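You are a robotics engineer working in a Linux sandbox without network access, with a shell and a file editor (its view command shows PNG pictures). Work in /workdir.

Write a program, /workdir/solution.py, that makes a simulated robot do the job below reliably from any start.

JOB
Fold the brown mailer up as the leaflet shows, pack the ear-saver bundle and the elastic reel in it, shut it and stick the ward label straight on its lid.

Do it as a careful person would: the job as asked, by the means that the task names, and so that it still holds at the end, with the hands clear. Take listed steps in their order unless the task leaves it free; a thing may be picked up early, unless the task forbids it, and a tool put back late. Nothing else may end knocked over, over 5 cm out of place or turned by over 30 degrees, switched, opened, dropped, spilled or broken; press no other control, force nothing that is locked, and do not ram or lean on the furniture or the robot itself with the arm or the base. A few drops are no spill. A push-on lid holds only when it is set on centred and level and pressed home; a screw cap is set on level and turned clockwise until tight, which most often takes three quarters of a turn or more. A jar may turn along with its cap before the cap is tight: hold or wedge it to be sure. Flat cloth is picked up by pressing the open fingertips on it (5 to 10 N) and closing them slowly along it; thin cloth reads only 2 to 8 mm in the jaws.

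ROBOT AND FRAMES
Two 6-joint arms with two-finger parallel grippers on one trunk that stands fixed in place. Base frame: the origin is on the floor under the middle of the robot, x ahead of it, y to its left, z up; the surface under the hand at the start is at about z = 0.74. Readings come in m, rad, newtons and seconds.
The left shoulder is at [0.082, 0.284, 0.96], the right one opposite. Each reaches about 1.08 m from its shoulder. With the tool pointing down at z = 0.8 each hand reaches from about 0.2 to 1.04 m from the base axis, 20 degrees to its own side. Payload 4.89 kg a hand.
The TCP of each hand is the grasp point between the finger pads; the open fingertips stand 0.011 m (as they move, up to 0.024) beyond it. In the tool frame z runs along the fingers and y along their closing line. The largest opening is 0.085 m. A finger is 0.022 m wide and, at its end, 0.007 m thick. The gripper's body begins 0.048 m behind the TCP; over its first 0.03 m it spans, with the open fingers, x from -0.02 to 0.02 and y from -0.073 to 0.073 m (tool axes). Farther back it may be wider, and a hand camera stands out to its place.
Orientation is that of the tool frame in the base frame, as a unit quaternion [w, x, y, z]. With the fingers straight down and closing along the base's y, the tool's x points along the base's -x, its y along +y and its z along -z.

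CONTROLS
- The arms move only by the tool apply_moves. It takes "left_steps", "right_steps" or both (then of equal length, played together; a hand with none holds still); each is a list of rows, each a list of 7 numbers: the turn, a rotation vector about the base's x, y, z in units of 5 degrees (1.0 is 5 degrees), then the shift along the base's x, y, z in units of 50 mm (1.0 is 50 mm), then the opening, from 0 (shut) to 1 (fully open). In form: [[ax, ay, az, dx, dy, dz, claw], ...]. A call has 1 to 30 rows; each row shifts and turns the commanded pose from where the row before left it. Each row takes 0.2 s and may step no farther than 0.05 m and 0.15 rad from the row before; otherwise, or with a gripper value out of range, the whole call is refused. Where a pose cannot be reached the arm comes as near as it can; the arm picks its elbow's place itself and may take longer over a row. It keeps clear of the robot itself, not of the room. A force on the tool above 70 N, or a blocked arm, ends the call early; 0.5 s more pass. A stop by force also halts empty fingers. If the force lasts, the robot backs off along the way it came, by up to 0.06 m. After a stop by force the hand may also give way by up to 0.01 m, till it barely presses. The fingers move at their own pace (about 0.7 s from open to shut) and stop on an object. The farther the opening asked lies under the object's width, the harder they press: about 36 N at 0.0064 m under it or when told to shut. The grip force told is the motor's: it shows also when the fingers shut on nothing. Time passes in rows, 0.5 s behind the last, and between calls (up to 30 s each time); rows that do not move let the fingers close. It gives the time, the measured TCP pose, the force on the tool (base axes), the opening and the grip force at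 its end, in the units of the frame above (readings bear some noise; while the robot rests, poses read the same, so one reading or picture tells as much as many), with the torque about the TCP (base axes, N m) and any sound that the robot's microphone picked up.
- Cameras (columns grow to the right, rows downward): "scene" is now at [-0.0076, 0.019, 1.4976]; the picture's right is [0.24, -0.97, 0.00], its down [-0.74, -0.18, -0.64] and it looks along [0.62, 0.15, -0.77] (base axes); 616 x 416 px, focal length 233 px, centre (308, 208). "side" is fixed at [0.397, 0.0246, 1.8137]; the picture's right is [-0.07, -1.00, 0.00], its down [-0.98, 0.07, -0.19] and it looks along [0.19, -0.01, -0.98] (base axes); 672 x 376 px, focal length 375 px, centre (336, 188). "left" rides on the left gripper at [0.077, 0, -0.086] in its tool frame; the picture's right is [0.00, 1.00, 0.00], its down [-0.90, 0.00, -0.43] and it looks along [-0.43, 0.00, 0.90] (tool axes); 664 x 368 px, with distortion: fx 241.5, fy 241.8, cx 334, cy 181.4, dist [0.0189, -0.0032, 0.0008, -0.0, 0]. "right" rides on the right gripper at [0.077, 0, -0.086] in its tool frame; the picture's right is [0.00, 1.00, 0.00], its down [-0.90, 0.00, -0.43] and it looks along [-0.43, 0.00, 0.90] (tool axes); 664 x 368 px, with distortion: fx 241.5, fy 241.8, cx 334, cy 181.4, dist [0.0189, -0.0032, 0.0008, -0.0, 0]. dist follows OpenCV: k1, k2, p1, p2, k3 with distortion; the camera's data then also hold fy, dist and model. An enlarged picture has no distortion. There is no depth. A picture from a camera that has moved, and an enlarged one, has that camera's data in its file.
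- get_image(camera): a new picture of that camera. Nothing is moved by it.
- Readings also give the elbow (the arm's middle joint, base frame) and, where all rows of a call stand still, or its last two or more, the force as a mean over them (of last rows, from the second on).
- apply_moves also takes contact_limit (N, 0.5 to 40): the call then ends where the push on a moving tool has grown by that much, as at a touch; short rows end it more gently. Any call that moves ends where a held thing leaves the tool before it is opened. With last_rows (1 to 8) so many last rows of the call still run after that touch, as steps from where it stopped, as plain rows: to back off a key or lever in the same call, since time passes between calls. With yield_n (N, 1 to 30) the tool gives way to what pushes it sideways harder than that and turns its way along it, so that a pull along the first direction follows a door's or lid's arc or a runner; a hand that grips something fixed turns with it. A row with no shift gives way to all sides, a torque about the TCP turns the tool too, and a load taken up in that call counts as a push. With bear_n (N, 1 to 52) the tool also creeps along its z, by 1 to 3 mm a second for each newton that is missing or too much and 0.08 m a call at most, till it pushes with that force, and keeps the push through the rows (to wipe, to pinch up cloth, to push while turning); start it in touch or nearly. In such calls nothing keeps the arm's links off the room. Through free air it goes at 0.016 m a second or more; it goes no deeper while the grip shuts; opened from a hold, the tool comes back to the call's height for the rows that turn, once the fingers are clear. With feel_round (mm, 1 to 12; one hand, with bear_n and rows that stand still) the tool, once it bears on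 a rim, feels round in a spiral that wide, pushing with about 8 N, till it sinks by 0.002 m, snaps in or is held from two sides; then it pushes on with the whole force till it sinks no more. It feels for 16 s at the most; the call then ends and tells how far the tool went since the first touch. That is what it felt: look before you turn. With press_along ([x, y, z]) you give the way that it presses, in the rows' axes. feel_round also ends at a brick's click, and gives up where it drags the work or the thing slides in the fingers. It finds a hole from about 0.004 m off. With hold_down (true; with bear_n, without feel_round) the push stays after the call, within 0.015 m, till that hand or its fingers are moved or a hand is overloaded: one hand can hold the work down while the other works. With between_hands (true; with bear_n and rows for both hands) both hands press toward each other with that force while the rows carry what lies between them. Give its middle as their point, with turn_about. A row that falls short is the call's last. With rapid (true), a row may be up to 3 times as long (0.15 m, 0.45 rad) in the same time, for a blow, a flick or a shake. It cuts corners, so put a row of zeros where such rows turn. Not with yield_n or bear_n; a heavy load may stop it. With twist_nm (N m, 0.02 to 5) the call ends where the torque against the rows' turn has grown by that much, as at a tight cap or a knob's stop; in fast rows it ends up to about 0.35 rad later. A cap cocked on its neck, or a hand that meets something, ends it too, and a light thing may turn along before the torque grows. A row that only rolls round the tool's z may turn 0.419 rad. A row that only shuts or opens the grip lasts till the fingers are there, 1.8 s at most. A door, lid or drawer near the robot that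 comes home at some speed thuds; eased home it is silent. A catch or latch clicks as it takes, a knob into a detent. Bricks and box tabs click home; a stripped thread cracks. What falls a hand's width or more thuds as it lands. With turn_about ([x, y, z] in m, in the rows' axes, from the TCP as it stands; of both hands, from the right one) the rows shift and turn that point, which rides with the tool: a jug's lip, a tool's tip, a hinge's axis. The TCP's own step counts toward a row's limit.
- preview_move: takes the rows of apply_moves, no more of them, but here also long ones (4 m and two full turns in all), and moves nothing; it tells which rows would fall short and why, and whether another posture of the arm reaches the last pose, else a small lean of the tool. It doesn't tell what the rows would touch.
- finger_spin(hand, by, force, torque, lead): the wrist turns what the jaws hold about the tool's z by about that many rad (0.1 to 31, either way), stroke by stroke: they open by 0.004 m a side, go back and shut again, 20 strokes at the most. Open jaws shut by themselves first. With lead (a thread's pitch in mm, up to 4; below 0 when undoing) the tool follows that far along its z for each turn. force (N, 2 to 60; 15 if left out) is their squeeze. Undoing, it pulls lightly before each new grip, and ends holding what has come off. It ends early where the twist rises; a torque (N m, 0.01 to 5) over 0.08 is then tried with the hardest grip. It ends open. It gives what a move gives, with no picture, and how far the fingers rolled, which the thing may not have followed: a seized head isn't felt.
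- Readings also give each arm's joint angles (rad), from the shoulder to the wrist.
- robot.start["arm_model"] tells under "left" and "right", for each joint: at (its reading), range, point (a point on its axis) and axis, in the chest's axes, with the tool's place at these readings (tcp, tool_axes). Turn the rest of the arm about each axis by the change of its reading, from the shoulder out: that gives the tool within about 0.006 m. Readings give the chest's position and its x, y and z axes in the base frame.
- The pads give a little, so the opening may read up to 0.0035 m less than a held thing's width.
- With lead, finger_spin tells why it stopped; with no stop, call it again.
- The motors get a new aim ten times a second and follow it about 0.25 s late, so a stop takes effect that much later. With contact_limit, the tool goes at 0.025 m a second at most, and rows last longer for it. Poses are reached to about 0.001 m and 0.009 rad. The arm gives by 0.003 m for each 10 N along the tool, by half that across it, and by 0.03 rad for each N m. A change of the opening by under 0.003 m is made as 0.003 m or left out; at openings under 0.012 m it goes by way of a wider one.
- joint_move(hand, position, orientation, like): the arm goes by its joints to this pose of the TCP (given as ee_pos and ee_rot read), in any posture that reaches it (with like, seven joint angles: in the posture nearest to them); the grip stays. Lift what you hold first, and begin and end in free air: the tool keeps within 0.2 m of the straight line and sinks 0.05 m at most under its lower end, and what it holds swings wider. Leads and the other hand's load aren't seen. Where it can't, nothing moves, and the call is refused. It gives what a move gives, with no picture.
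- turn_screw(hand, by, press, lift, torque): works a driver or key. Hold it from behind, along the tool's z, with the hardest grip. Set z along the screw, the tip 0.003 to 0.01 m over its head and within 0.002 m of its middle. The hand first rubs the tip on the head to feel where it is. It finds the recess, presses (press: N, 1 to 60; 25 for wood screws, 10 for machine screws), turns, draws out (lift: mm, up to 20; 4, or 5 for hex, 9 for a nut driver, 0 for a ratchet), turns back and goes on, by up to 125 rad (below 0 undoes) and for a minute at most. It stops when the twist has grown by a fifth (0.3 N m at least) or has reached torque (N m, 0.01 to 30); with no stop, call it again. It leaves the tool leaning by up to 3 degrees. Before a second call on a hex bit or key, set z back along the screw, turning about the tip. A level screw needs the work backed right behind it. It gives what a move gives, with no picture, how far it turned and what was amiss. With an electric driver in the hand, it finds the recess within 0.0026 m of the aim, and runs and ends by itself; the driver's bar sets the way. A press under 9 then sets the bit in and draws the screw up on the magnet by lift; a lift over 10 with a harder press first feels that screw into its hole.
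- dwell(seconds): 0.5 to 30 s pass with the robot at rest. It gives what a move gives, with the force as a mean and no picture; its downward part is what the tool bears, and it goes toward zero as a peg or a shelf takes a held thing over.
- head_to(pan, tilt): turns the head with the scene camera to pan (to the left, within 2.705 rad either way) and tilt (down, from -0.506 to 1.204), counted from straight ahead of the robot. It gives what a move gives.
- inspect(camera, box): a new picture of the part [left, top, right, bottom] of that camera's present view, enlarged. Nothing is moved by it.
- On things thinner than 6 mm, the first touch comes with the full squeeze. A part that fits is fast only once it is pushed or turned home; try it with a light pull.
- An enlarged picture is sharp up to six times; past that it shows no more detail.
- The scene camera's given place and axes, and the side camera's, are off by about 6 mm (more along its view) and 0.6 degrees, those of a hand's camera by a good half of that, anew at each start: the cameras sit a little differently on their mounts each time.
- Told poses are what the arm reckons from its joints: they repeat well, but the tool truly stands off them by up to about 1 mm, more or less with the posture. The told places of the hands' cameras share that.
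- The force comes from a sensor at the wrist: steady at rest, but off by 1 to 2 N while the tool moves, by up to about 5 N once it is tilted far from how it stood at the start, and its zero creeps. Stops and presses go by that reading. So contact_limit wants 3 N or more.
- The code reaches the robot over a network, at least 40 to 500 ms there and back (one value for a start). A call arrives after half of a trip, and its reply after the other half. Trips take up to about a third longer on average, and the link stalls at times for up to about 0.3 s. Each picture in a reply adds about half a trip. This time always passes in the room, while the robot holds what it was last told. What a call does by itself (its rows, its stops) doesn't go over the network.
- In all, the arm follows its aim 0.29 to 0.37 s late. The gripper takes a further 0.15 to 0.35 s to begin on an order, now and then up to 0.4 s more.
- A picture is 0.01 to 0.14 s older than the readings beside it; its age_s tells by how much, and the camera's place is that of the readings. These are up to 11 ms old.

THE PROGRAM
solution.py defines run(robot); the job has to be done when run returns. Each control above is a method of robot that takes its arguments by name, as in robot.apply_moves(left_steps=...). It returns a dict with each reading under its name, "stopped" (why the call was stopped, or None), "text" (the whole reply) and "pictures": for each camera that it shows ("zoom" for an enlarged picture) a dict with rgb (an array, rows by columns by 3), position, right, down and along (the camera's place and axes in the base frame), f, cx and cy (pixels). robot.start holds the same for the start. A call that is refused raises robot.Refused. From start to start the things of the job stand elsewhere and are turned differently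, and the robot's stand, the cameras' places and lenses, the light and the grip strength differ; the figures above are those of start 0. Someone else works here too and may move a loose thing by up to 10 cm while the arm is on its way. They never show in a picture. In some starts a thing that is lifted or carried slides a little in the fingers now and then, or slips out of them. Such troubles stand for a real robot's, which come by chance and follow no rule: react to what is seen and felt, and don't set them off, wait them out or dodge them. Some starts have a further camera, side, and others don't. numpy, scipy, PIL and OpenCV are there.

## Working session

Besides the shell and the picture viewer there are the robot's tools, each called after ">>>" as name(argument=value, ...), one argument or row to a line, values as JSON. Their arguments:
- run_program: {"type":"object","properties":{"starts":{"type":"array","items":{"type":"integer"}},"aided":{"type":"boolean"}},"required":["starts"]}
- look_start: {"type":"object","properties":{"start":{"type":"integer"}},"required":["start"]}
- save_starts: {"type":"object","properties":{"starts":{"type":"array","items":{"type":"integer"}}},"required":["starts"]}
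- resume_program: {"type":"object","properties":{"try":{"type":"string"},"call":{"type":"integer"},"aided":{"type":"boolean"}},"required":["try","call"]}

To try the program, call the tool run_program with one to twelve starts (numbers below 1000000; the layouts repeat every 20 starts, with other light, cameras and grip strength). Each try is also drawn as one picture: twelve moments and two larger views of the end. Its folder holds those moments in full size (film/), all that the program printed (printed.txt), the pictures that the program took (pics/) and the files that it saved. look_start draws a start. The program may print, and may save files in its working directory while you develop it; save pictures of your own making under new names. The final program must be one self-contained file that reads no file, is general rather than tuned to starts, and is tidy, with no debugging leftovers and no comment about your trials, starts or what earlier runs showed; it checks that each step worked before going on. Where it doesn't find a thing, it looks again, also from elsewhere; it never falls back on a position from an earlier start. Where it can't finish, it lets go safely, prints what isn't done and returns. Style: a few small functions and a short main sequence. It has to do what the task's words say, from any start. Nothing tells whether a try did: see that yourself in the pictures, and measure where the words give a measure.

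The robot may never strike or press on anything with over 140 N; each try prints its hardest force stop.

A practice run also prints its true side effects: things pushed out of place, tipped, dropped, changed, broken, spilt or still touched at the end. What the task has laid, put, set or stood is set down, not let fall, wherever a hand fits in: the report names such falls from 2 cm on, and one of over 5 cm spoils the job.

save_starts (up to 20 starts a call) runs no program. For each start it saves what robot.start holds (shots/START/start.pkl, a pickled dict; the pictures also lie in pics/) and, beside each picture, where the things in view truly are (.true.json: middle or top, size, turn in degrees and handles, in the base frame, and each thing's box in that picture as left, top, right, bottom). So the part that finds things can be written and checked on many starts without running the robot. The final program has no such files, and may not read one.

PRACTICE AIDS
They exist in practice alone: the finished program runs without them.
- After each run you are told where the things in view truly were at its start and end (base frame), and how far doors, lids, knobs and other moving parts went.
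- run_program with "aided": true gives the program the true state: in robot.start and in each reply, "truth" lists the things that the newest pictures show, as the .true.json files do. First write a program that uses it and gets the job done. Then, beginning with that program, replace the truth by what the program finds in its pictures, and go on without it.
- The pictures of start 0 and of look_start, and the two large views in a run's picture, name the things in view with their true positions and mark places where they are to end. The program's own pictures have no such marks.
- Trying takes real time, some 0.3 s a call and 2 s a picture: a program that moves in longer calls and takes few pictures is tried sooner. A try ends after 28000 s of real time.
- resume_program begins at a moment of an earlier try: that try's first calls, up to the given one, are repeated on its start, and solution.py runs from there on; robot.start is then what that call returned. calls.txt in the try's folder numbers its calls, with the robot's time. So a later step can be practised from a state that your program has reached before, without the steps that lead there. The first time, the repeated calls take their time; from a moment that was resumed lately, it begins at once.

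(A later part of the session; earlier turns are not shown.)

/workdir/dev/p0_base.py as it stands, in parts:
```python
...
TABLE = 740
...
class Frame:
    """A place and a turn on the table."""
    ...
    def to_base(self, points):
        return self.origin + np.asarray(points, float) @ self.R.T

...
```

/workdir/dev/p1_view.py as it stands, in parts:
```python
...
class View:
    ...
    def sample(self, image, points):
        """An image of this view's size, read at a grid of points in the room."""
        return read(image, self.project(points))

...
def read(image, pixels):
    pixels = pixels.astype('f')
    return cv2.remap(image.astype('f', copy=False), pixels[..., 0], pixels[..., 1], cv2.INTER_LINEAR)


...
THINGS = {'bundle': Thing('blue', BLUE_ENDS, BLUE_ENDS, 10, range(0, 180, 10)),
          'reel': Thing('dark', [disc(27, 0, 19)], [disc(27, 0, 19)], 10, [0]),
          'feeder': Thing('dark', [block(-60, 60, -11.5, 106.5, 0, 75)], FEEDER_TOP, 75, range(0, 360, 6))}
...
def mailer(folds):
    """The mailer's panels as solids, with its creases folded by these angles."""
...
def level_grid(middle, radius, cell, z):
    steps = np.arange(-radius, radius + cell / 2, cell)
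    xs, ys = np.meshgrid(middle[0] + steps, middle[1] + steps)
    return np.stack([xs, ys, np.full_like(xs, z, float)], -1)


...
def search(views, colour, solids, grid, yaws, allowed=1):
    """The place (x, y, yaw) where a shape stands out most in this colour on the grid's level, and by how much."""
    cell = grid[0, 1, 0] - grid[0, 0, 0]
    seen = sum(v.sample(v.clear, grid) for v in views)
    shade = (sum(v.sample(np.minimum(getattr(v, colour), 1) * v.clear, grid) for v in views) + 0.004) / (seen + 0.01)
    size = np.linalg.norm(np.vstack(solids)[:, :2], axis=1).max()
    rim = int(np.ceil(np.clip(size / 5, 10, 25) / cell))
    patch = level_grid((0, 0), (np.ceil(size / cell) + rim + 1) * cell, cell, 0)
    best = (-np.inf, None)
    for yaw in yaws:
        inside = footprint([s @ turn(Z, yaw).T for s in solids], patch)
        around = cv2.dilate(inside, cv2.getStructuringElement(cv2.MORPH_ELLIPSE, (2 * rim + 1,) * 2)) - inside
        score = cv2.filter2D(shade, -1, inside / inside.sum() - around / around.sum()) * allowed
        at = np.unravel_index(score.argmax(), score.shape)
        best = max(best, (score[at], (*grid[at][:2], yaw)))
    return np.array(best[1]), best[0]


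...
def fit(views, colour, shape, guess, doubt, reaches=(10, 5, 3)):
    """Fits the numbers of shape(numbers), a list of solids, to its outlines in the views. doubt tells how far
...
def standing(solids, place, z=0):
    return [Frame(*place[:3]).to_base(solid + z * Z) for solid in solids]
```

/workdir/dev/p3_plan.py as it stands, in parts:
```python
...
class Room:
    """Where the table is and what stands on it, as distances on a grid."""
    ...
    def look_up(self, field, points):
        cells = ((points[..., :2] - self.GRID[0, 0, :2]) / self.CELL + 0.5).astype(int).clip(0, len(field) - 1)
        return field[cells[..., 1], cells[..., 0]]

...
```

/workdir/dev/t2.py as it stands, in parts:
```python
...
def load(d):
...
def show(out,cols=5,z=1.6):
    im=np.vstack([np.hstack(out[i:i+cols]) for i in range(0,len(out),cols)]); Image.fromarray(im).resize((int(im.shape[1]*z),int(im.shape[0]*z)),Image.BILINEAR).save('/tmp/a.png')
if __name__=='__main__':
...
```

```bash
cd /workdir/dev; cat p3_plan.py p4_bench.py
```

```text
# ---------------------------------------------------------------- finding room to work

def round_kernel(radius):
    return cv2.getStructuringElement(cv2.MORPH_ELLIPSE, (2 * radius + 1,) * 2)


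def bare_table(view):
    """The pixels of smooth and pale regions."""
    shade = cv2.GaussianBlur(view.light, (0, 0), 1) + 0.01
    rough = cv2.morphologyEx(shade, cv2.MORPH_GRADIENT, round_kernel(2)) / shade
    labels, count = ndimage.label((shade > 0.5) & (view.brown < 0.45) & (rough < 0.1) & (view.clear > 0))
    pale = np.r_[False, ndimage.mean(shade, labels, np.arange(1, count + 1)) > 0.8]
    return cv2.dilate(pale[labels].astype('u1'), round_kernel(2))


class Room:
    """Where the table is and what stands on it, as distances on a grid."""
    CELL, TALL = 8, 280
    GRID = level_grid((700, 0), 1200, CELL, TABLE)

    def __init__(self, views, known):
        """Reads the table from pictures. Whatever is on it besides the known solids counts as tall."""
        bare, covered = np.zeros((2,) + self.GRID.shape[:2])
        for view in views:
            open_view, plain = view.clear * (1 - cv2.dilate(view.silhouette(known), round_kernel(6))), bare_table(view)
            bare += view.sample(view.clear * plain, self.GRID) > 0.5
            covered += view.sample(open_view * (1 - plain), self.GRID) > 0.5
        things = cv2.dilate(footprint(known, self.GRID), round_kernel(6)) > 0
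        bare = cv2.morphologyEx((bare > covered).astype('u1'), cv2.MORPH_OPEN, round_kernel(2)) > 0
        labels, _ = ndimage.label(bare | things)
        places = self.GRID[bare & (labels == np.bincount(labels[things]).argmax())]
        table = footprint([places], self.GRID) > 0
        free = cv2.morphologyEx((bare | things).astype('u1'), cv2.MORPH_OPEN, round_kernel(5))
        tall = cv2.morphologyEx(self.behind_edge(places) * (1 - free), cv2.MORPH_OPEN, round_kernel(3))
        self.support = self.distance(~table)
        self.things = {'tall': (self.TALL, self.distance(tall > 0)), 'robot': (60, self.distance(self.GRID[..., 0] < 160))}

    def behind_edge(self, places):
        """The cells that may be table: those behind the longest edge that the seen part turns to the robot."""
        corners = cv2.approxPolyDP(cv2.convexHull(places[:, :2].astype('f')), 12, True)[:, 0]
        edges = np.roll(corners, -1, 0) - corners
        facing = corners[:, 0] * edges[:, 1] - corners[:, 1] * edges[:, 0] < 0
        along = unit([*edges[np.argmax(np.linalg.norm(edges, axis=1) * facing)], 0])
        inside = np.ones(self.GRID.shape[:2], 'u1')
        for axis in (along, np.cross(Z, along)):
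            low, high = (places @ axis).min(), (places @ axis).max()
            inside &= ((self.GRID @ axis > low + 25) | (high < 0)) & ((self.GRID @ axis < high - 25) | (low > 0))
        return inside

    def distance(self, mask):
        """How far each cell lies outside the mask; below zero inside it."""
        return ((ndimage.distance_transform_edt(~mask) - ndimage.distance_transform_edt(mask)) * self.CELL).astype('f')

    def put(self, name, solids):
        self.things[name] = np.vstack(solids)[:, 2].max() - TABLE, self.distance(footprint(solids, self.GRID) > 0)

    def look_up(self, field, points):
        cells = ((points[..., :2] - self.GRID[0, 0, :2]) / self.CELL + 0.5).astype(int).clip(0, len(field) - 1)
        return field[cells[..., 1], cells[..., 0]]

    def clearance(self, points, ignoring=()):
        """How far points are from the things that stand on the table."""
        gaps = []
        for height, field in map(self.things.get, set(self.things) - set(ignoring)):
            aside, over = self.look_up(field, points), points[..., 2] - TABLE - height
            gaps.append(np.where(over > 0, np.hypot(np.maximum(aside, 0), over), aside))
        return np.min(gaps, axis=0)


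class Rehearsal(Arms):
    """Goes through moves without the robot, to tell how much room the arms would have to spare."""

    def __init__(self, shoulder, start, moves=None):
        self.shoulder, self.frame, self.clicks, self.aims, self.moments = shoulder, Frame(0, 0, 0), 0, {}, []
        self.play({h: [self.frame.pose_to_base(pose)] for h, pose in start.items()})
        if moves:
            moves(self)
        kept, marks = [], np.zeros((0, 3 * len(start), 3))
        for moment in self.moments:
            mark = [pose.p + pose.R @ arm for pose in moment.values() for arm in (0 * Z, -240 * Z, 80 * X)]
            if (np.linalg.norm(marks - mark, axis=2).max(1) > 45).all():
                kept.append(moment)
                marks = np.r_[marks, [mark]]
        self.poses = {h: Pose(*map(np.array, zip(*(moment[h] for moment in kept)))) for h in start}
        self.tips = np.unique(np.round([pose.tip / 15 for moment in self.moments for pose in moment.values()]) * 15, axis=0)

    def play(self, paths, **options):
        for row in zip(*paths.values()):
            self.aims.update(zip(paths, row))
            self.moments.append({h: self.aim(h) for h in self.aims})

    def force(self, hand):
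        return np.zeros(3)

    def settle(self, hand):
        pass

    def wait(self, seconds):
        pass

    def postures(self, places):
        return {h: posture(h, self.shoulder[h], carried(places, poses.p), turn(Z, places[:, 2])[:, None] @ poses.R)
                for h, poses in self.poses.items()}

    def leeway(self, room, places, ignoring=()):
        """For each place of the frame, the least room in mm that is left anywhere."""
        arms, places = self.postures(np.atleast_2d(places)), np.atleast_2d(places)
        spare = [room.look_up(room.support, carried(places, self.tips[self.tips[:, 2] < 5])) - 5]
        for hand, (balls, radii, span, roll) in arms.items():
            spare += [790 - span, span - 185, 2 * (175 - np.abs(roll)),
                      gap_between(balls[..., :13, :], radii[:13], balls[..., -9:, :], radii[-9:]) - 20,
                      (room.clearance(balls[..., :-9, :], ignoring) - radii[:-9]).min(-1) - 5]
            if -hand in arms:
                spare.append(gap_between(balls, radii, arms[-hand].balls[..., 10:, :], radii[10:]) - 25)
        self.spare = spare
        return np.concatenate(spare, axis=1).min(1)

    def low_parts(self, place):
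        """Solids that cover where the hands come near the table."""
        arms = self.postures(place[None]).values()
        return [ball * (1, 1, 0) + disc(radius, TABLE, TABLE + 20) for arm in arms for balls in arm.balls[0]
                for ball, radius in zip(balls, arm.radii) if ball[2] - radius < TABLE + 35]


def carried(places, points):
    """Points of a frame that stands at each of the places (x, y, yaw), in the base frame."""
    return points @ np.swapaxes(turn(Z, places[:, 2]), 1, 2) + (places * (1, 1, 0) + TABLE * Z)[:, None]


def outline(solids):
    points = along_edges(solids, edge_samples(solids))
    return points[np.unique((points / 22).round(), axis=0, return_index=True)[1]]


Slide = namedtuple('Slide', 'worth leeway way')


class Slides:
    """The places to which the mailer can be slid from where it is, and the effort that it takes."""
    PIVOT, STEPS = np.array([0, 50, 0]), np.array([20, 20, 7.5])
    LATTICE = np.moveaxis(np.mgrid[-16:17, -16:17, -24:25], 0, -1)

    def __init__(self, room, frame, solids, ignoring):
        pivots = self.LATTICE.reshape(-1, 3) * self.STEPS + (*frame.to_base(self.PIVOT)[:2], frame.yaw)
        self.places, points = pivots - turn(Z, pivots[:, 2]) @ self.PIVOT, outline(solids)
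        self.spare = np.concatenate([np.minimum(
            room.clearance(carried(part, points), ignoring).min(1),
            room.look_up(room.support, carried(part, block(-60, 60, 0, 80, 0, 0))).min(1))
            for part in np.array_split(self.places, 60)])
        toll = np.interp(self.spare, (-20, 5, 30), (2000, 120, 20)).reshape(self.LATTICE.shape[:3])
        self.effort = np.where(self.LATTICE.any(-1), np.inf, 0)
        for _ in range(70):
            self.effort = np.minimum(self.effort, ndimage.minimum_filter(self.effort, 3) + toll
                                     + 0.1 * np.linalg.norm(self.LATTICE, axis=-1))

    def best(self, leeway):
        """The slide to the place where leeway(places) is best for the effort."""
        def worth(spare, effort):
            return np.interp(spare, (-500, 4, 18), (-1500, 4, 18)) - 10 * (effort > 0) - effort / 60

        effort = self.effort.ravel()
        hope = worth(self.spare + 5, effort)
        best = (-np.inf, 0, 0)
        for part in np.array_split(np.argsort(-hope)[:12000], 200):
            if hope[part[0]] < best[0]:
                break
            spare = np.minimum(leeway(self.places[part]), self.spare[part] + 5)
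            best = max(best, *zip(worth(spare, effort[part]), spare, part))
        return Slide(*best[:2], self.way_to(best[2]))

    def way_to(self, number):
        """The places from the present one to this one, in straight stretches of at most five steps."""
        shape = self.effort.shape
        way, spare = [np.array(np.unravel_index(number, shape))], self.spare.reshape(shape)
        while self.effort[tuple(way[0])] > 0:
            near = (way[0] + np.argwhere(np.ones((3, 3, 3))) - 1).clip(0, np.subtract(shape, 1))
            way.insert(0, near[self.effort[tuple(near.T)].argmin()])

        def least(cells):
            return min(15, spare[tuple(np.round(cells).astype(int).T)].min())

        corners = [0]
        while corners[-1] < len(way) - 1:
            i = corners[-1]
            corners.append(max(k for k in range(i + 1, min(i + 6, len(way)))
                               if least(np.linspace(way[i], way[k], k - i + 1)) >= least(way[i:k + 1])))
        return self.places.reshape(*shape, 3)[tuple(np.array(way)[corners].T)]


# ---------------------------------------------------------------- the bench: what lies where

class Bench:
    """Keeps track of the mailer and the things round it, and moves them to make room."""

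    def __init__(self, arms):
        self.arms, self.room = arms, None
        self.mount_errors = {h: np.zeros(6) for h in NAME}
        self.folds, self.places = {}, {}

    def look(self, *hands):
        """New pictures from these hands' cameras, with the robot's own parts left out."""
        views, arms = [], self.arms
        for hand in hands:
            view = View(arms.robot.get_image(camera=NAME[hand])['pictures'][NAME[hand]], hand, self.mount_errors[hand])
            view.hide_fingers(arms.measured(hand))
            for h in NAME:
                arm, first = posture(h, arms.shoulder[h], *arms.measured(h)[:2]), 10 * (h == hand)
                view.hide_balls(arm.balls[first:], arm.radii[first:])
            views.append(view)
        return views

    def find(self, name, views, around, radius):
        """Looks for a thing on the table, and notes where it is. Returns whether it was seen."""
        thing = THINGS[name]
        grid = level_grid(around, radius, 3, TABLE + thing.level)
        place, contrast = search(views, thing.colour, thing.marks, grid, thing.yaws, self.room.look_up(self.room.support, grid) > -10)
        if contrast < 0.4:
            return False
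        place, agreement = fit(views, thing.colour, lambda n: standing(thing.solids, n), place, (8, 8, 8), (6, 3))
        self.places[name] = place
        self.room.put(name, standing(thing.solids, place))
        return True

    def survey(self):
        """Finds the blank, the things and the free table from high above, moving on until all are seen."""
        arms, blank, views = self.arms, mailer({}), []
        middle = np.mean([arms.aim(h).tip[1] for h in NAME])
        for shift in (0, -np.sign(middle + 200) * 200, np.sign(middle + 200) * 120):
            for x, z, tilt in ((400, 470, 0), (500, 490, -25)):
                arms.travel({h: tip_at((x, middle + shift - h * 270, z), lean(tilt), -X, 85) for h in NAME}, 400)
                views += self.look(*NAME)
            place, contrast = search(views, 'brown', blank, level_grid((600, middle), 800, 5, TABLE), range(0, 360, 4))
            if contrast < 0.45:
                continue
            place, _ = fit(views, 'brown', lambda n: standing(blank, n), place, (10, 10, 3))
            self.room = Room(views, standing(blank, place))
            if all([self.find(name, views, place, 700) for name in THINGS]):
                known = {name: standing(THINGS[name].solids, self.places[name]) for name in THINGS}
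                self.room, arms.frame = Room(views, sum(known.values(), standing(blank, place))), Frame(*place)
                for name, solids in known.items():
                    self.room.put(name, solids)
                return
        raise Failed('not all things were found')

    def calibrate(self):
        """Finds how the cameras sit on their mounts, from pictures of the flat blank."""
        views, blank = [], mailer({})
        for poses in calibration_poses():
            self.arms.fly_both({h: [pose] for h, pose in poses.items()})
            views += self.look(*NAME)

        def shape(numbers):
            self.mount_errors = {LEFT: numbers[3:9], RIGHT: numbers[9:]}
            for view in views:
                view.correct(self.mount_errors[view.hand])
            return standing(blank, numbers)

        start = sweep(views, 'brown', lambda n: standing(blank, n), self.arms.frame.place, (100, 100, 25))
        numbers, _ = fit(views, 'brown', shape, [*start] + [0] * 12, [10, 10, 3] + [3, 3, 3, 0.4, 0.4, 0.4] * 2, (8, 4, 3))
        shape(numbers)
        self.arms.frame = Frame(*numbers[:3])

    def measure(self, hands, *creases):
        """Finds where the mailer lies and how far these creases are folded, from where the hands stand."""
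        views = self.look(*hands)

        def shape(numbers):
            return standing(mailer({**self.folds, **dict(zip(creases, numbers[3:]))}), numbers)

        guess, results = [*self.arms.frame.place, *(self.folds.get(c, 0) for c in creases)], []
        for spans in ((15, 15, 4), (120, 120, 30)):
            start = sweep(views, 'brown', shape, guess, [*spans] + [80] * len(creases))
            results.append(fit(views, 'brown', shape, start, [8, 8, 3] + [10] * len(creases), (6, 4, 3)))
            if results[-1][1] > 0.7:
                break
        numbers, agreement = max(results, key=lambda result: result[1])
        if agreement < 0.35:
            raise Failed('the mailer does not look as it should')
        self.arms.frame = Frame(*numbers[:3])
        self.folds.update(zip(creases, numbers[3:]))
        return agreement

    def leeway(self, start, moves=None, ignoring=()):
        """The room that is left in moves from these poses, while the other hand stays where it is."""
        start = {h: start.get(h, self.arms.aim(h)) for h in NAME}
        return Rehearsal(self.arms.shoulder, start, moves).leeway(self.room, self.arms.frame.place, ignoring)[0]

    def make_room(self, moves, options):
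        """Brings the mailer to where there is room for moves(arms, option). Returns the option to take."""
        arms = self.arms
        rehearsals = [Rehearsal(arms.shoulder, {h: watch(h) for h in NAME}, lambda a: moves(a, option)) for option in options]

        def best(ignoring):
            slides = Slides(self.room, arms.frame, mailer(self.folds), ignoring)
            return max(((slides.best(lambda places: r.leeway(self.room, places, ignoring)), r, option)
                        for r, option in zip(rehearsals, options)), key=lambda choice: choice[0].worth)

        for attempt in range(16):
            plan, _, option = best(())
            if plan.worth < -12 and attempt < 3:
                other, rehearsal, _ = best(ITEMS)
                if other.worth > plan.worth + 12 and self.clear_away(other.way, rehearsal):
                    continue
            if len(plan.way) == 1:
                break
            if self.folds:
                self.watch()
                slide(arms, max(NAME, key=lambda h: self.leeway({}, lambda a: pinch_front(a, h))), plan.way)
            else:
                self.drag_to(Frame(*plan.way[1]))
            self.measure(NAME)
        if plan.leeway < -25:
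            raise Failed('there is no room to work')
        self.watch()
        return option

    def watch(self):
        """Brings both hands to where they look at the mailer."""
        away = {h: watch(h) for h in NAME if np.linalg.norm(self.arms.aim(h).p - watch(h).p) > 5}
        if away:
            self.arms.travel(away, 240)

    def drag_to(self, goal):
        """One stroke that drags the flat blank toward a goal, by the pair of spots that leaves most room."""
        arms, pivot = self.arms, Slides.PIVOT
        stroke = (-X @ arms.frame.R, pivot, arms.frame.from_base(goal.to_base(pivot)) - pivot, goal.yaw - arms.frame.yaw)

        def start(grips):
            return {h: over_grip(h, grips, stroke[0]).above(240) for h in NAME}

        choices = [{h: pivot + 3 * Z + h * way * np.array([x, y, 0]) for h in NAME}
                   for x, y in ((150, 0), (120, 120), (120, -120), (60, 135), (60, -135), (0, 140)) for way in (1, -1)]
        grips = max(choices, key=lambda g: min(15, self.leeway(start(g), lambda a: drag(a, g, *stroke)))
                    + abs(g[LEFT][0]) / 30)
        arms.travel(start(grips), 240)
        self.measure(NAME)
        drag(arms, grips, *stroke)
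        arms.frame = goal

    def in_frame(self, place):
        return np.array([*self.arms.frame.from_base((*place[:2], TABLE))[:2], place[2] - self.arms.frame.yaw])

    def ways_to_grip(self, item, place):
        turns = (0, 180) if item == 'bundle' else range(0, 360, 30)
        return [self.in_frame(place + (0, 0, angle)) for angle in turns]

    def pick(self, item):
        """Picks an item up, looking again till it lies still under the fingers. Returns the hand."""
        arms, (width, opening, _) = self.arms, GRIPS[item]
        height = 200
        for _ in range(12):
            seen = self.places[item]
            hand, spot = max(((h, spot) for h in NAME for spot in self.ways_to_grip(item, seen)), key=lambda way:
                             min(40, self.leeway({way[0]: grip_pose(item, way[1]).by(z=15)}, None, [item]))
                             - abs(arms.roll(way[0], grip_pose(item, way[1]))) / 20)
            pose = grip_pose(item, spot)
            if np.linalg.norm(arms.aim(hand).p[:2] - pose.p[:2]) > 25:
                height = max(height, 200)
                arms.travel({hand: pose.above(height)}, 250)
            else:
                arms.fly(hand, [pose.above(height)])
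            if not self.find(item, self.look(hand), seen, 130 + height):
                height = 330
            elif height > 40 or np.linalg.norm(self.places[item][:2] - seen[:2]) > 6:
                height = 40
            else:
                pose = grip_pose(item, min(self.ways_to_grip(item, self.places[item]), key=lambda s: abs(wrap(s[2] - spot[2]))))
                if not arms.move(hand, [pose.above(34), pose], 5, contact_limit=6):
                    arms.move(hand, [pose.by(width=width - 8)] * 3)
                    arms.fly(hand, [pose.by(z=40, width=width - 8)], 15)
                    if self.holds(hand, item):
                        del self.room.things[item]
                        return hand
                    arms.move(hand, [pose.by(z=12, width=width - 8), pose.by(z=12), pose.by(z=12)], 10)
                height = 200
        raise Failed(f'the {item} could not be picked up')

    def holds(self, hand, item):
        return abs(self.arms.measured(hand).width - GRIPS[item][0]) < 5.5

    def clear_away(self, way, rehearsal):
        """Moves the items that lie in the mailer's way or the hands' to a free spot. Returns whether any did."""
        arms, room, moved = self.arms, self.room, False
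        between = [place for a, b in zip(way, way[1:]) for place in np.linspace(a, b, 5)] + [way[-1]]
        needed = sum((standing(mailer(self.folds), place) for place in between), rehearsal.low_parts(way[-1]))
        room.put('needed', [solid * (1, 1, 0) + (0, 0, TABLE + 20) for solid in needed])
        for item in ITEMS:
            place, points = self.places[item], outline(THINGS[item].solids)
            if room.look_up(room.things['needed'][1], carried(place[None], points)).min() > 15:
                continue
            hand = self.pick(item)
            spots = np.mgrid[-400:401:20, -400:401:20, 0:360:30].reshape(3, -1).T + place * (1, 1, 0)
            lying = carried(spots, points)
            spare = np.minimum.reduce([room.clearance(lying).min(1), room.look_up(room.support, lying).min(1) - 10,
                                       Rehearsal(arms.shoulder, {hand: grip_pose(item, (0, 0, 0))}).leeway(room, spots, ['needed'])])
            spot = spots[np.argmax(np.minimum(spare, 45) - np.linalg.norm((spots - place)[:, :2], axis=1) / 40)]
            pose = grip_pose(item, self.in_frame(spot)).by(width=arms.aims[hand].width)
            arms.travel({hand: pose.above(50)}, 50 if not self.folds else 100)
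            set_down(arms, hand, pose)
            arms.fly(hand, [arms.aim(hand).above(240, 85)])
            self.places[item], moved = spot, True
            if not self.find(item, self.look(hand), spot, 400):
                room.put(item, standing(THINGS[item].solids, spot))
        del room.things['needed']
        return moved
```

```bash
cd /workdir/dev; cat p5_job.py w.py t6.py mkd lg
```

```text
# ---------------------------------------------------------------- the job

def fold_walls(bench):
    """Stands the front and the back wall up."""
    arms = bench.arms
    hand = bench.make_room(wall_moves, (RIGHT, LEFT))
    bench.calibrate()
    for _ in range(4):
        fold_front(arms, hand)
        bench.folds.update(front=65, back=28)
        bench.measure([hand], 'front', 'back')
        if bench.folds['front'] > 45 and bench.folds['back'] > 18:
            break
    else:
        raise Failed('the front wall did not come up')
    for _ in range(3):
        fold_back(arms, -hand)
        bench.folds.update(back=85)
        bench.measure(NAME, 'front', 'back', 'lid')
        if bench.folds['back'] > 76:
            return
    raise Failed('the back wall does not stay up')


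def fold_sides(bench):
    """Folds the ears in and rolls both side walls over them."""
    arms = bench.arms
    first = bench.make_room(side_moves, (LEFT, RIGHT))
    bench.measure(NAME, 'front', 'back')
    pinch_front(arms, -first)
    bench.folds['front'] = 90
    for hand in (first, -first):
        bench.measure([hand], 'back')
        fold_ears(arms, hand)
        clicks = arms.clicks
        raise_side(arms, hand, 45 if hand == first else 30)
        roll_side(arms, hand)
        if arms.clicks == clicks:
            raise Failed(f'the {NAME[hand]} side wall did not click home')
        bench.folds.update({(panel, hand): 90 for panel in ('front ear', 'back ear', 'outer wall', 'wall top', 'inner wall')})
        if hand == first:
            take_over(arms, hand)
    withdraw(arms, -first)
    unpinch(arms, first)
    bench.folds.update(back=90)
    bench.measure(NAME, 'lid', 'tuck')


def ways_to_peel(bench):
    """The hands and corners with which the label can be peeled off, or the best try."""
    def leeway(hand, side):
        rehearsal = Rehearsal(bench.arms.shoulder, {hand: before_feeder(side)}, lambda arms: peel_label(arms, hand, side))
        return rehearsal.leeway(bench.room, bench.places['feeder'], ['feeder'])[0]

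    ways = {(hand, side): leeway(hand, side) for hand in NAME for side in (RIGHT, LEFT)}
    return [way for way in ways if ways[way] >= min(10, max(ways.values()))]


def pack(bench):
    """Brings the box to where it can be packed, shut and labelled, and lays the items in it."""
    arms = bench.arms
    for item in ITEMS:
        bench.room.put(item, standing([disc(85, 0, 19)], bench.places[item]))
    packer = LEFT if bench.in_frame(bench.places['bundle'])[0] < 0 else RIGHT
    bench.closer, bench.peel, _ = bench.make_room(closing_moves, [(h, way, packer) for h in NAME for way in ways_to_peel(bench)])
    for item in ITEMS:
        bench.room.put(item, standing(THINGS[item].solids, bench.places[item]))
    for item in ITEMS:
        for _ in range(4):
            hand = bench.pick(item)
            pose = over_box(item, hand)
            arms.travel({hand: pose.by(x=hand * 230)}, 100)
            arms.fly(hand, [pose], 30)
            if bench.holds(hand, item):
                set_down(arms, hand, packing_pose(item, hand))
            withdraw(arms, hand)
            bench.measure(NAME)
            if bench.find(item, bench.look(*NAME), arms.frame.place, 550) and is_packed(bench, item):
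                break
        else:
            raise Failed(f'the {item} is not in the box')


def is_packed(bench, item):
    x, y, _ = bench.in_frame(bench.places[item])
    return abs(x) < 60 and abs(y) < 45


def shut(bench):
    """Folds wings and tuck flap and shuts the lid with them inside."""
    arms, hand = bench.arms, bench.closer
    fold_wings(arms, hand)
    bench.folds.update({('wing', h): 103 for h in NAME})
    fold_tuck(arms, hand)
    bench.folds.update(tuck=110, lid=4)
    bench.measure([-hand], 'lid', 'tuck')
    shut_lid(arms, hand)
    press_lid_home(arms, hand)
    bench.folds.update(tuck=90, lid=90)
    bench.measure(NAME, 'lid')
    if bench.folds['lid'] < 85:
        raise Failed('the lid does not stay shut')


def stick_label(bench):
    """Peels the label off its feeder and sticks it on the lid."""
    arms, (hand, side), box = bench.arms, bench.peel, bench.arms.frame
    for _ in range(2):
        arms.frame = Frame(*bench.places['feeder'])
        arms.travel({hand: before_feeder(side)}, 200)
        if not bench.find('feeder', bench.look(hand), arms.frame.place, 250):
            raise Failed('the label feeder is not to be seen')
    arms.frame = Frame(*bench.places['feeder'])
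    peel_label(arms, hand, side)
    arms.frame = box
    arms.travel({hand: over_lid(side, 40)}, 170)
    bench.look(-hand, hand)
    lay_label(arms, hand, side)
    press_label(arms, -hand)
    bench.measure(NAME, 'lid')


def let_go(arms):
    """Opens both hands a little and lifts them clear."""
    for hand in NAME:
        arms.settle(hand)
        pose = arms.aim(hand)
        pose = pose.by(width=min(85, pose.width + 20))
        try:
            arms.fly(hand, [pose, pose, Pose(pose.p - 50 * pose.R[:, 2], pose.R, pose.width).above(240)], 20)
        except (Failed, arms.robot.Refused):
            print(f'The {NAME[hand]} hand could not be lifted clear.')


STAGES = [('finding the things', Bench.survey), ('folding front and back wall', fold_walls),
          ('folding the side walls', fold_sides), ('packing', pack), ('shutting the lid', shut),
          ('sticking the label on', stick_label)]


def run(robot):
    bench = Bench(Arms(robot))
    for number, (_, stage) in enumerate(STAGES):
        try:
            stage(bench)
        except (Failed, robot.Refused) as trouble:
            let_go(bench.arms)
            print(f'Stopped: {trouble}. Not done:', ', '.join(name for name, _ in STAGES[number:]) + '.')
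            return
    print('The mailer is folded, packed, shut and labelled.')


# ======== dev wrapper: logs, truth, checkpoints
import os,glob,pickle,time,traceback,inspect as _insp
from PIL import Image as _Im
START=int(os.getcwd().split('start')[-1].split('_')[0]); LOG=open('log.txt','w'); TR={}; SEEN=set(); NCALL=[0]; BENCH=[]
def P(*a): print(*a,file=LOG,flush=True)
def V(v,d=0): return '['+' '.join(f'%.{d}f'%x for x in v)+']'
TN={'bundle':'ear-saver bundle','reel':'elastic reel','feeder':'ward label','mailer':'brown mailer'}
def tplace(n):
    t=TR.get(TN[n]); return np.array([t['centre'][0]*1e3,t['centre'][1]*1e3,t['yaw']]) if t and TN[n] in SEEN else None
def angles(): return ' '.join(f"{''.join(x[0] for x in k.split())}={TR[k]['now']:.0f}" for k in sorted(SEEN) if 'now' in TR[k] and abs(TR[k]['now'])>1.5 and not 86<TR[k]['now']<95)
def terr(n,pl,fr):
    t=tplace(n)
    if t is None: return ''
    e=np.array(pl)-t; return 'err'+V([*(np.r_[e[:2],0]@fr.R)[:2],wrap(e[2],{'bundle':180,'reel':1e-3}.get(n,360))],1)+(f" tilt{TR[TN[n]]['tilt']}" if TR[TN[n]]['tilt'] else '')
class Proxy:
    def __init__(s,r): s.r=r; s.start=r.start; s.Refused=r.Refused
    def __getattr__(s,k):
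        f=getattr(s.r,k)
        def g(**kw):
            NCALL[0]+=1; r=f(**kw)
            if k=='get_image':
                for t in r.get('truth') or []: n=t['name'].replace('brown mailer ',''); TR[n]=t; SEEN.add(n)
            else:
                SEEN.clear()
                if r.get('stopped'): P(f'  #{NCALL[0]} STOP',r['stopped'][8:75])
                for l in r['text'].splitlines():
                    if 'heard' in l: P(f'  #{NCALL[0]}',l[:60])
            return r
        return g
def hook(owner,name,after):
    f=getattr(owner,name) if owner else globals()[name]
    def g(*a,**k):
        r=f(*a,**k)
        if not isinstance(a[0],Rehearsal): after(r,*a,**k)
        return r
    setattr(owner,name,g) if owner else globals().__setitem__(name,g)
def peek(tag,arms):
    if not AIDED[0]: return
    arms.robot.get_image(camera='side' if 'side' in CAMS else 'scene'); P(f' #{NCALL[0]} {tag}',angles(),terr('mailer',arms.frame.place,arms.frame))
AIDED=[False]; CAMS=[]
def _keep(r,b,*hands): pickle.dump(dict(frame=b.arms.frame.place,folds=dict(b.folds),mount=b.mount_errors,poses={h:tuple(b.arms.measured(h)) for h in NAME},pics=[(v.hand,v.picture) for v in r],truth={k:TR[k] for k in SEEN}),open(f'look{NCALL[0]:03d}.pkl','wb'))
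_vi=View.__init__
def _vinit(s,picture,*a): _vi(s,picture,*a); s.picture=picture
View.__init__=_vinit
hook(Bench,'look',_keep)
hook(Bench,'measure',lambda r,b,h,*c:P(f'#{NCALL[0]} meas',V(b.arms.frame.place),'q%.2f'%r,terr('mailer',b.arms.frame.place,b.arms.frame),V([b.folds[k] for k in c]) if c else '',angles() if c else ''))
hook(Bench,'calibrate',lambda r,b:P(f'#{NCALL[0]} cal',terr('mailer',b.arms.frame.place,b.arms.frame)))
hook(Bench,'find',lambda r,b,n,*a:P(f'#{NCALL[0]} find',n,V(b.in_frame(b.places[n]))+terr(n,b.places[n],b.arms.frame) if r else 'NOT SEEN'))
hook(Bench,'make_room',lambda r,b,*a:P(f'#{NCALL[0]} room',r))
hook(Bench,'drag_to',lambda r,b,g:P(f'#{NCALL[0]} drag',V(g.place)))
PEEK=['fold_ears','roll_side','fold_wings','shut_lid']
for _n in PEEK: hook(None,_n,lambda r,arms,*a,_n=_n:peek(_n,arms))
def run(robot):
    AIDED[0]='truth' in robot.start; CAMS[:]=robot.start.get('pictures') or ['scene']; px=Proxy(robot); b=Bench(Arms(px)); i0=0; t0=time.time()
    if robot.start['time']>0:
        for f in sorted(glob.glob(f'/workdir/runs/*start{START}*/ck_*.pkl')):
            d=pickle.load(open(f,'rb'))
            if abs(d['time']-robot.start['time'])<0.051 and np.allclose(d['pos'],robot.start['left_ee_pos']+robot.start['right_ee_pos'],atol=3e-4): D=d
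        b.__dict__.update(D['bench']); b.room=Room.__new__(Room); b.room.__dict__.update(D['room']); b.arms.frame=Frame(*D['frame']); b.arms.aims={h:Pose(*p) for h,p in D['aims'].items()}
        NCALL[0]=D['n']; i0=D['i']+1; CAMS[:]=D['cams']
    for i,(name,f) in list(enumerate(STAGES))[i0:]:
        try: f(b)
        except Exception as e:
            P(f'#{NCALL[0]} FAIL',repr(e)[:160],'@',' '.join(x.name for x in traceback.extract_tb(e.__traceback__)[1:] if x.name!='g'),'' if isinstance(e,Failed) else traceback.extract_tb(e.__traceback__)[-1].lineno)
            peek('end',b.arms); let_go(b.arms); break
        b.arms.wait(0.5); r=b.arms.reply
        pickle.dump(dict(i=i,n=NCALL[0],time=r['time'],pos=r['left_ee_pos']+r['right_ee_pos'],bench={k:v for k,v in b.__dict__.items() if k not in('arms','room')},room=b.room.__dict__,frame=b.arms.frame.place,aims={h:tuple(p) for h,p in b.arms.aims.items()},cams=list(CAMS)),open(f'ck_{i}.pkl','wb'))
        P(f'== {i} call {NCALL[0]} t={r["time"]:.0f} wall={time.time()-t0:.0f}')
        if i==globals().get('STOP'): break
import os,sys; os.makedirs('/tmp/x_start0',exist_ok=True); os.chdir('/tmp/x_start0')
for f in('p0_base','p1_view','p2_moves','p3_plan','p4_bench','p5_job'): exec(open(f'/workdir/dev/{f}.py').read())
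import pickle,time,glob
sys.path.insert(0,'/workdir/dev'); import truth as TR
src=open('/workdir/dev/t2.py').read(); exec(src[src.index('from PIL'):src.index('def world')])
class Fake(Rehearsal):
    def __init__(s): s.shoulder=SH; s.frame=Frame(0,0,0); s.clicks=0; s.moments=[]; s.aims={h:s.frame.pose_to_base(tip_at((500,-h*270+MID,300),Z,-X,85)) for h in NAME}
    def measured(s,h): return s.aims[h]._replace(width=s.aims[h].width+8)
for d in sys.argv[1:]:
    V,T=load('044_start'+d); MID=(V[0].position+V[1].position)[1]/2; b=Bench(Fake()); it=iter([V[:2],V[2:]]); b.look=lambda *h:next(it); t0=time.time()
    b.survey(); print(d,[b.places[k]-T[n] for k,n in(('bundle','ear-saver bundle'),('reel','elastic reel'),('feeder','ward label'))],b.arms.frame.place-T['brown mailer'])
    b.look=lambda *h:None
    def find(n,v,around,r):
        b.room.put(n,standing(THINGS[n].solids,b.places[n])); print(' ',n,b.places[n],end='') if r==400 else 0; return True
    b.find=find; last=[0]
    def meas(*a):
        if np.any(last[0]!=b.arms.frame.place): print('',b.arms.frame.place,end='')
        last[0]=b.arms.frame.place
    b.measure=meas
    def rep(mv,o): b.watch(); print(' =>',o,'%.0f'%b.leeway({},lambda a:mv(a,o)),'t%.0f'%(time.time()-t0))
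    rep(wall_moves,b.make_room(wall_moves,(1,-1))); b.folds={'front':70,'back':85}
    rep(side_moves,b.make_room(side_moves,(-1,1))); b.folds={'front':90,'back':90,**{(n,s):90 for n in('front ear','back ear','outer wall','wall top','inner wall') for s in NAME}}
    for item in ITEMS: b.room.put(item, standing([disc(85, 0, 19)], b.places[item]))
    print(ways_to_peel(b),end=''); rep(closing_moves,b.make_room(closing_moves,[(h,w,-1) for h in NAME for w in ways_to_peel(b)]))
#!/bin/bash
# dev build: all parts + wrapper; extra python lines as args
cd /workdir/dev; cat p0_base.py p1_view.py p2_moves.py p3_plan.py p4_bench.py p5_job.py w.py > ../solution.py; for l in "$@"; do echo "$l" >> ../solution.py; done; python -m py_compile ../solution.py
#!/bin/bash
# print logs of run number $1 (default last)
cd /workdir/runs; n=${1:-$(ls | sed 's/_.*//' | sort -n | tail -1)}; n=$(printf %03d $((10#$n)))
for d in ${n}_*; do echo "## $d"; grep -a -E "${2:-.}" $d/log.txt | sed -E "s/ e\[[^]]*\]//; s/ (liw|lwt|llw|rlw|riw|rwt|tf|row|low|rbe|lbe|lfe|rfe)=-?1\b//g" | cut -c1-260; done
```

```bash
cd /workdir/dev; cat > t7.py <<'E'
import os,sys; os.makedirs('/tmp/x_start0',exist_ok=True); os.chdir('/tmp/x_start0')
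for f in('p0_base','p1_view','p2_moves','p3_plan','p4_bench','p5_job'): exec(open(f'/workdir/dev/{f}.py').read())
import pickle,time,glob
sys.path.insert(0,'/workdir/dev'); import truth as TR
src=open('/workdir/dev/t2.py').read(); exec(src[src.index('from PIL'):src.index('def world')])
np.set_printoptions(precision=0,suppress=True)
for d in sys.argv[1:]:
    V,T=load('044_start'+d); MID=(V[0].position+V[1].position)[1]/2; blank=mailer({})
    place, contrast = search(V, 'brown', blank, level_grid((600, MID), 800, 5, TABLE), range(0, 360, 4))
    print(d,'blank',place-T['brown mailer'],'%.2f'%contrast,end=' ')
    place, _ = fit(V, 'brown', lambda n: standing(blank, n), place, (10, 10, 3)); room=Room(V,standing(blank,place))
    for k,n in(('bundle','ear-saver bundle'),('reel','elastic reel'),('feeder','ward label')):
        th=THINGS[k]; grid=level_grid(place,700,3,TABLE+th.level)
        p,c=search(V,th.colour,th.marks,grid,th.yaws,room.look_up(room.support,grid)>-10); print(k,p-T[n],'%.2f'%c,end=' ')
    print()
E
python t7.py 40 41 42 43 46 47 50 51 53 56
```

```text
40 blank [ 0. -1. -2.] 0.73 bundle [ 1.  6. -4.] 0.60 reel [ 1.  1. 62.] 0.76 feeder [  1.   3. 357.] 0.65 
41 blank [ -2.   1. 361.] 0.65 bundle [ -3.  -1. 183.] 0.72 reel [  -3.   -1. -166.] 0.73 feeder [ -3.  -2. 363.] 0.58 
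42 blank [-2.  0. -1.] 0.60 bundle [ 1.  3. -1.] 0.60 reel [ 1.  2. 39.] 0.62 feeder [572. 445. 464.] 0.48 
43 blank [  8.  -0. 360.] 0.63 bundle [  7.  -2. 178.] 0.61 reel [ 9. -0. 74.] 0.71 feeder [  7.  -1. 366.] 0.39 
46 blank [ -2.   2. 359.] 0.70 bundle [-1. -0.  1.] 0.73 reel [ -2.  -0. -73.] 0.76 feeder [ -1.  -3. 363.] 0.63 
47 blank [1. 3. 0.] 0.63 bundle [  1.  -2. 177.] 0.69 reel [ -2.  -4. 171.] 0.71 feeder [ 290. -398.  171.] 0.50 
50 blank [ -3.   0. 361.] 0.80 bundle [-6.  4.  5.] 0.68 reel [ -5.   1. -69.] 0.80 feeder [ -4.   5. 366.] 0.54 
51 blank [  6.  -1. 358.] 0.66 bundle [  1.  -4. 176.] 0.65 reel [ 1. -4. 13.] 0.77 feeder [  7.   1. 369.] 0.55 
53 blank [  1.   0. 361.] 0.82 bundle [ 2.  0. -5.] 0.58 reel [  0.  -1. 175.] 0.78 feeder [ -2.  -2. 359.] 0.72 
56 blank [  4.   2. 362.] 0.65 bundle [-0.  4.  2.] 0.75 reel [  3.   4. -51.] 0.72 feeder [  1.   2. 364.] 0.48 
```

```bash
cd /workdir/dev; ls . ..; cat t2.py | head -20; cat > t8.py <<'E'
import os,sys; os.makedirs('/tmp/x_start0',exist_ok=True); os.chdir('/tmp/x_start0')
for f in('p0_base','p1_view','p2_moves','p3_plan','p4_bench','p5_job'): exec(open(f'/workdir/dev/{f}.py').read())
import pickle,time,glob
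sys.path.insert(0,'/workdir/dev'); import truth as TR
src=open('/workdir/dev/t2.py').read(); exec(src[src.index('from PIL'):src.index('def world')])
rows=[]
for d in sys.argv[1:]:
    V,T=load('044_start'+d); row=[]
    F=Frame(*T['ward label']); g=F.to_base(np.stack(np.meshgrid(np.arange(-120,120,1.5),np.arange(170,-70,-1.5),[75]),-1)[:,:,0])
    for v in V: row.append(v.sample(v.rgb,g)*(0.5+0.5*v.sample(v.clear,g))[...,None])
    rows.append(np.hstack(row))
Image.fromarray((np.clip(np.vstack(rows),0,1.2)*210).astype('u1')).save('/tmp/a.png')
E
python t8.py 42 43 47 56
```

```text
.:
ck.py
e1.py
e2.py
e3.py
e4.py
e5.py
f1.py
f2.py
f3.py
f4.py
f5.py
f6.py
f7.py
f8.py
f9.py
f9_boxok.py
fold.py
g1.py
g1b.py
g2.py
g3.py
g4.py
lay.py
lg
lib0.py
lib1.py
lq
m1.py
mk
mkd
p0_base.py
p1_view.py
p2_moves.py
p3_plan.py
p4_bench.py
p5_job.py
rect.py
s1.py
sheet.py
t1.py
t2.py
t3.py
t4.py
t5.py
t6.py
t7.py
truth.py
w.py
x1.py
x2.py
x3.py
x4.py
x5.py

..:
__pycache__
dev
pics
runs
shots
solution.py
start0
for f in('p0_base','p1_view','p2_moves','p3_plan'): exec(open(f'/workdir/dev/{f}.py').read())
import pickle,time,glob,sys
sys.path.insert(0,'/workdir/dev'); import truth as TR
from PIL import Image
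np.set_printoptions(precision=0,suppress=True,linewidth=200)
SH={h:np.array([60,-420*h,960.]) for h in NAME}
def load(d):
    D=pickle.load(open(f'/workdir/runs/{d}/views.pkl','rb')); V=[]
    for tag,cam,p,P in D['views']:
        if cam=='scene': continue
        h=1 if cam=='right' else -1; v=View(p,h); v.hide_fingers(Pose(*P[h]))
        for k in NAME:
            a=posture(k,SH[k],P[k][0],P[k][1]); v.hide_balls(a.balls[10*(k==h):],a.radii[10*(k==h):])
        V.append(v)
    T={k:np.array([t['centre'][0]*1e3,t['centre'][1]*1e3,t.get('yaw',0)]) for k,t in TR.truth(int(d.split('start')[1])%20).items() if 'centre' in t}
    return V,T
def draw(room,views,marks=()):
    G=room.GRID; w=sum(v.sample(v.clear,G) for v in views)+1e-3
    im=(sum(v.sample(v.rgb,G)*v.sample(v.clear,G)[...,None] for v in views)/w[...,None]*200).clip(0,255).astype('u1')
    m=room.things['tall'][1]<0; im[m]=im[m]//2+(100,0,0)
```

View /tmp/a.png

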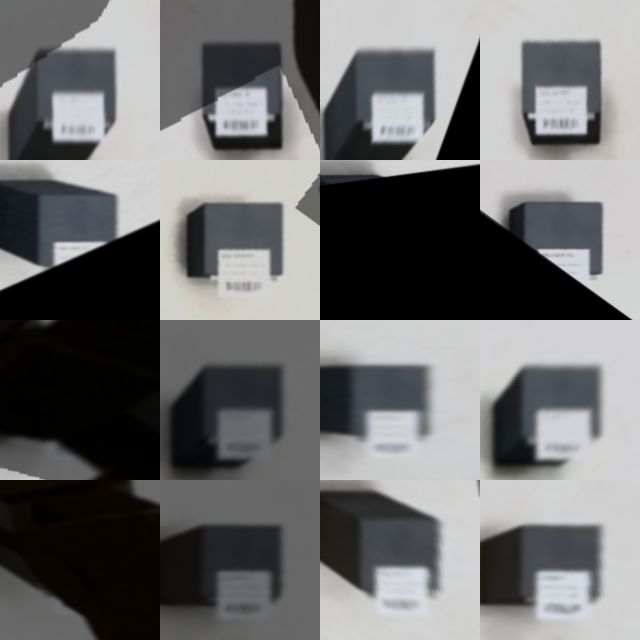

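```bash
cd /workdir/dev; cat > t7.py <<'E'
import os,sys; os.makedirs('/tmp/x_start0',exist_ok=True); os.chdir('/tmp/x_start0')
for f in('p0_base','p1_view','p2_moves','p3_plan','p4_bench','p5_job'): exec(open(f'/workdir/dev/{f}.py').read())
import pickle,time,glob
sys.path.insert(0,'/workdir/dev'); import truth as TR
src=open('/workdir/dev/t2.py').read(); exec(src[src.index('from PIL'):src.index('def world')])
np.set_printoptions(precision=0,suppress=True)
for d in sys.argv[1:]:
    V,T=load('044_start'+d); MID=(V[0].position+V[1].position)[1]/2; blank=mailer({})
    place=T['brown mailer']; room=Room(V,standing(blank,place)); print(d,end=' ')
    for k,n in(('bundle','ear-saver bundle'),('reel','elastic reel'),('feeder','ward label')):
        th=THINGS[k]; grid=level_grid(place,700,3,TABLE+th.level); al=room.look_up(room.support,grid)>-10
        near=np.linalg.norm(grid[...,:2]-T[n][:2],axis=-1)<(100 if k!='reel' else 40); print('|',k,end=' ')
        for m in (near,~near):
            p,c=search(V,th.colour,th.marks,grid,th.yaws,al&m)
            p2,q=fit(V, th.colour, lambda n: standing(th.solids, n), p, (8, 8, 8), (6, 3)); print('%.2f/%.2f'%(c,q),end=' ')
    print()
E
python t7.py 40 41 42 43 46 47 50 51 53 56
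python - <<'E'
import re
s=open('/workdir/dev/p1_view.py').read()
s=s.replace("""    seen = sum(v.sample(v.clear, grid) for v in views)
    shade = (sum(v.sample(np.minimum(getattr(v, colour), 1) * v.clear, grid) for v in views) + 0.004) / (seen + 0.01)
""","""    shades = np.array([v.sample(np.minimum(getattr(v, colour), 1), grid) for v in views])
    weights = np.array([v.sample(v.clear, grid) for v in views]) * (1.2 - shades)
    shade = ((shades * weights).sum(0) + 0.002) / (weights.sum(0) + 0.005)
""")
open('/workdir/dev/p1_view.py','w').write(s)
E
echo; python t7.py 40 41 42 43 46 47 50 51 53 56
```

```text
40 | bundle 0.60/0.37 0.34/0.25 | reel 0.77/0.74 0.41/0.34 | feeder 0.65/0.59 0.57/0.25 
41 | bundle 0.71/0.49 0.32/0.25 | reel 0.74/0.74 0.35/0.25 | feeder 0.58/0.49 0.53/0.29 
42 | bundle 0.61/0.44 0.28/0.25 | reel 0.63/0.48 0.45/0.42 | feeder 0.42/0.47 0.48/0.05 
43 | bundle 0.61/0.46 0.29/0.29 | reel 0.71/0.72 0.40/0.31 | feeder 0.39/0.45 0.38/0.07 
46 | bundle 0.74/0.52 0.31/0.32 | reel 0.75/0.91 0.40/0.39 | feeder 0.63/0.64 0.54/0.29 
47 | bundle 0.71/0.33 0.30/0.20 | reel 0.70/0.81 0.35/0.28 | feeder 0.44/0.47 0.50/0.08 
50 | bundle 0.69/0.45 0.40/0.25 | reel 0.80/0.92 0.47/0.40 | feeder 0.53/0.43 0.49/0.25 
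51 | bundle 0.64/0.53 0.34/0.28 | reel 0.76/0.76 0.42/0.33 | feeder 0.55/0.49 0.45/0.20 
53 | bundle 0.58/0.48 0.26/0.23 | reel 0.77/0.92 0.42/0.42 | feeder 0.72/0.55 0.60/0.19 
56 | bundle 0.77/0.46 0.36/0.22 | reel 0.73/0.85 0.33/0.39 | feeder 0.48/0.54 0.43/0.16 

40 | bundle 0.52/0.37 0.34/0.25 | reel 0.83/0.74 0.37/0.24 | feeder 0.67/0.59 0.58/0.24 
41 | bundle 0.69/0.49 0.31/0.25 | reel 0.78/0.74 0.43/0.25 | feeder 0.60/0.48 0.55/0.29 
42 | bundle 0.54/0.44 0.25/0.25 | reel 0.66/0.48 0.44/0.42 | feeder 0.48/0.47 0.48/0.05 
43 | bundle 0.50/0.46 0.23/0.29 | reel 0.77/0.72 0.46/0.31 | feeder 0.45/0.15 0.40/0.04 
46 | bundle 0.72/0.52 0.31/0.32 | reel 0.80/0.92 0.38/0.39 | feeder 0.69/0.64 0.57/0.29 
47 | bundle 0.67/0.33 0.29/0.20 | reel 0.72/0.80 0.36/0.35 | feeder 0.50/0.25 0.50/0.08 
50 | bundle 0.67/0.45 0.39/0.25 | reel 0.85/0.92 0.39/0.32 | feeder 0.58/0.42 0.51/0.26 
51 | bundle 0.59/0.53 0.32/0.28 | reel 0.81/0.77 0.36/0.32 | feeder 0.56/0.49 0.46/0.22 
53 | bundle 0.52/0.48 0.25/0.23 | reel 0.84/0.92 0.44/0.35 | feeder 0.72/0.55 0.61/0.19 
56 | bundle 0.74/0.46 0.36/0.22 | reel 0.76/0.85 0.34/0.39 | feeder 0.55/0.54 0.48/0.09 
```

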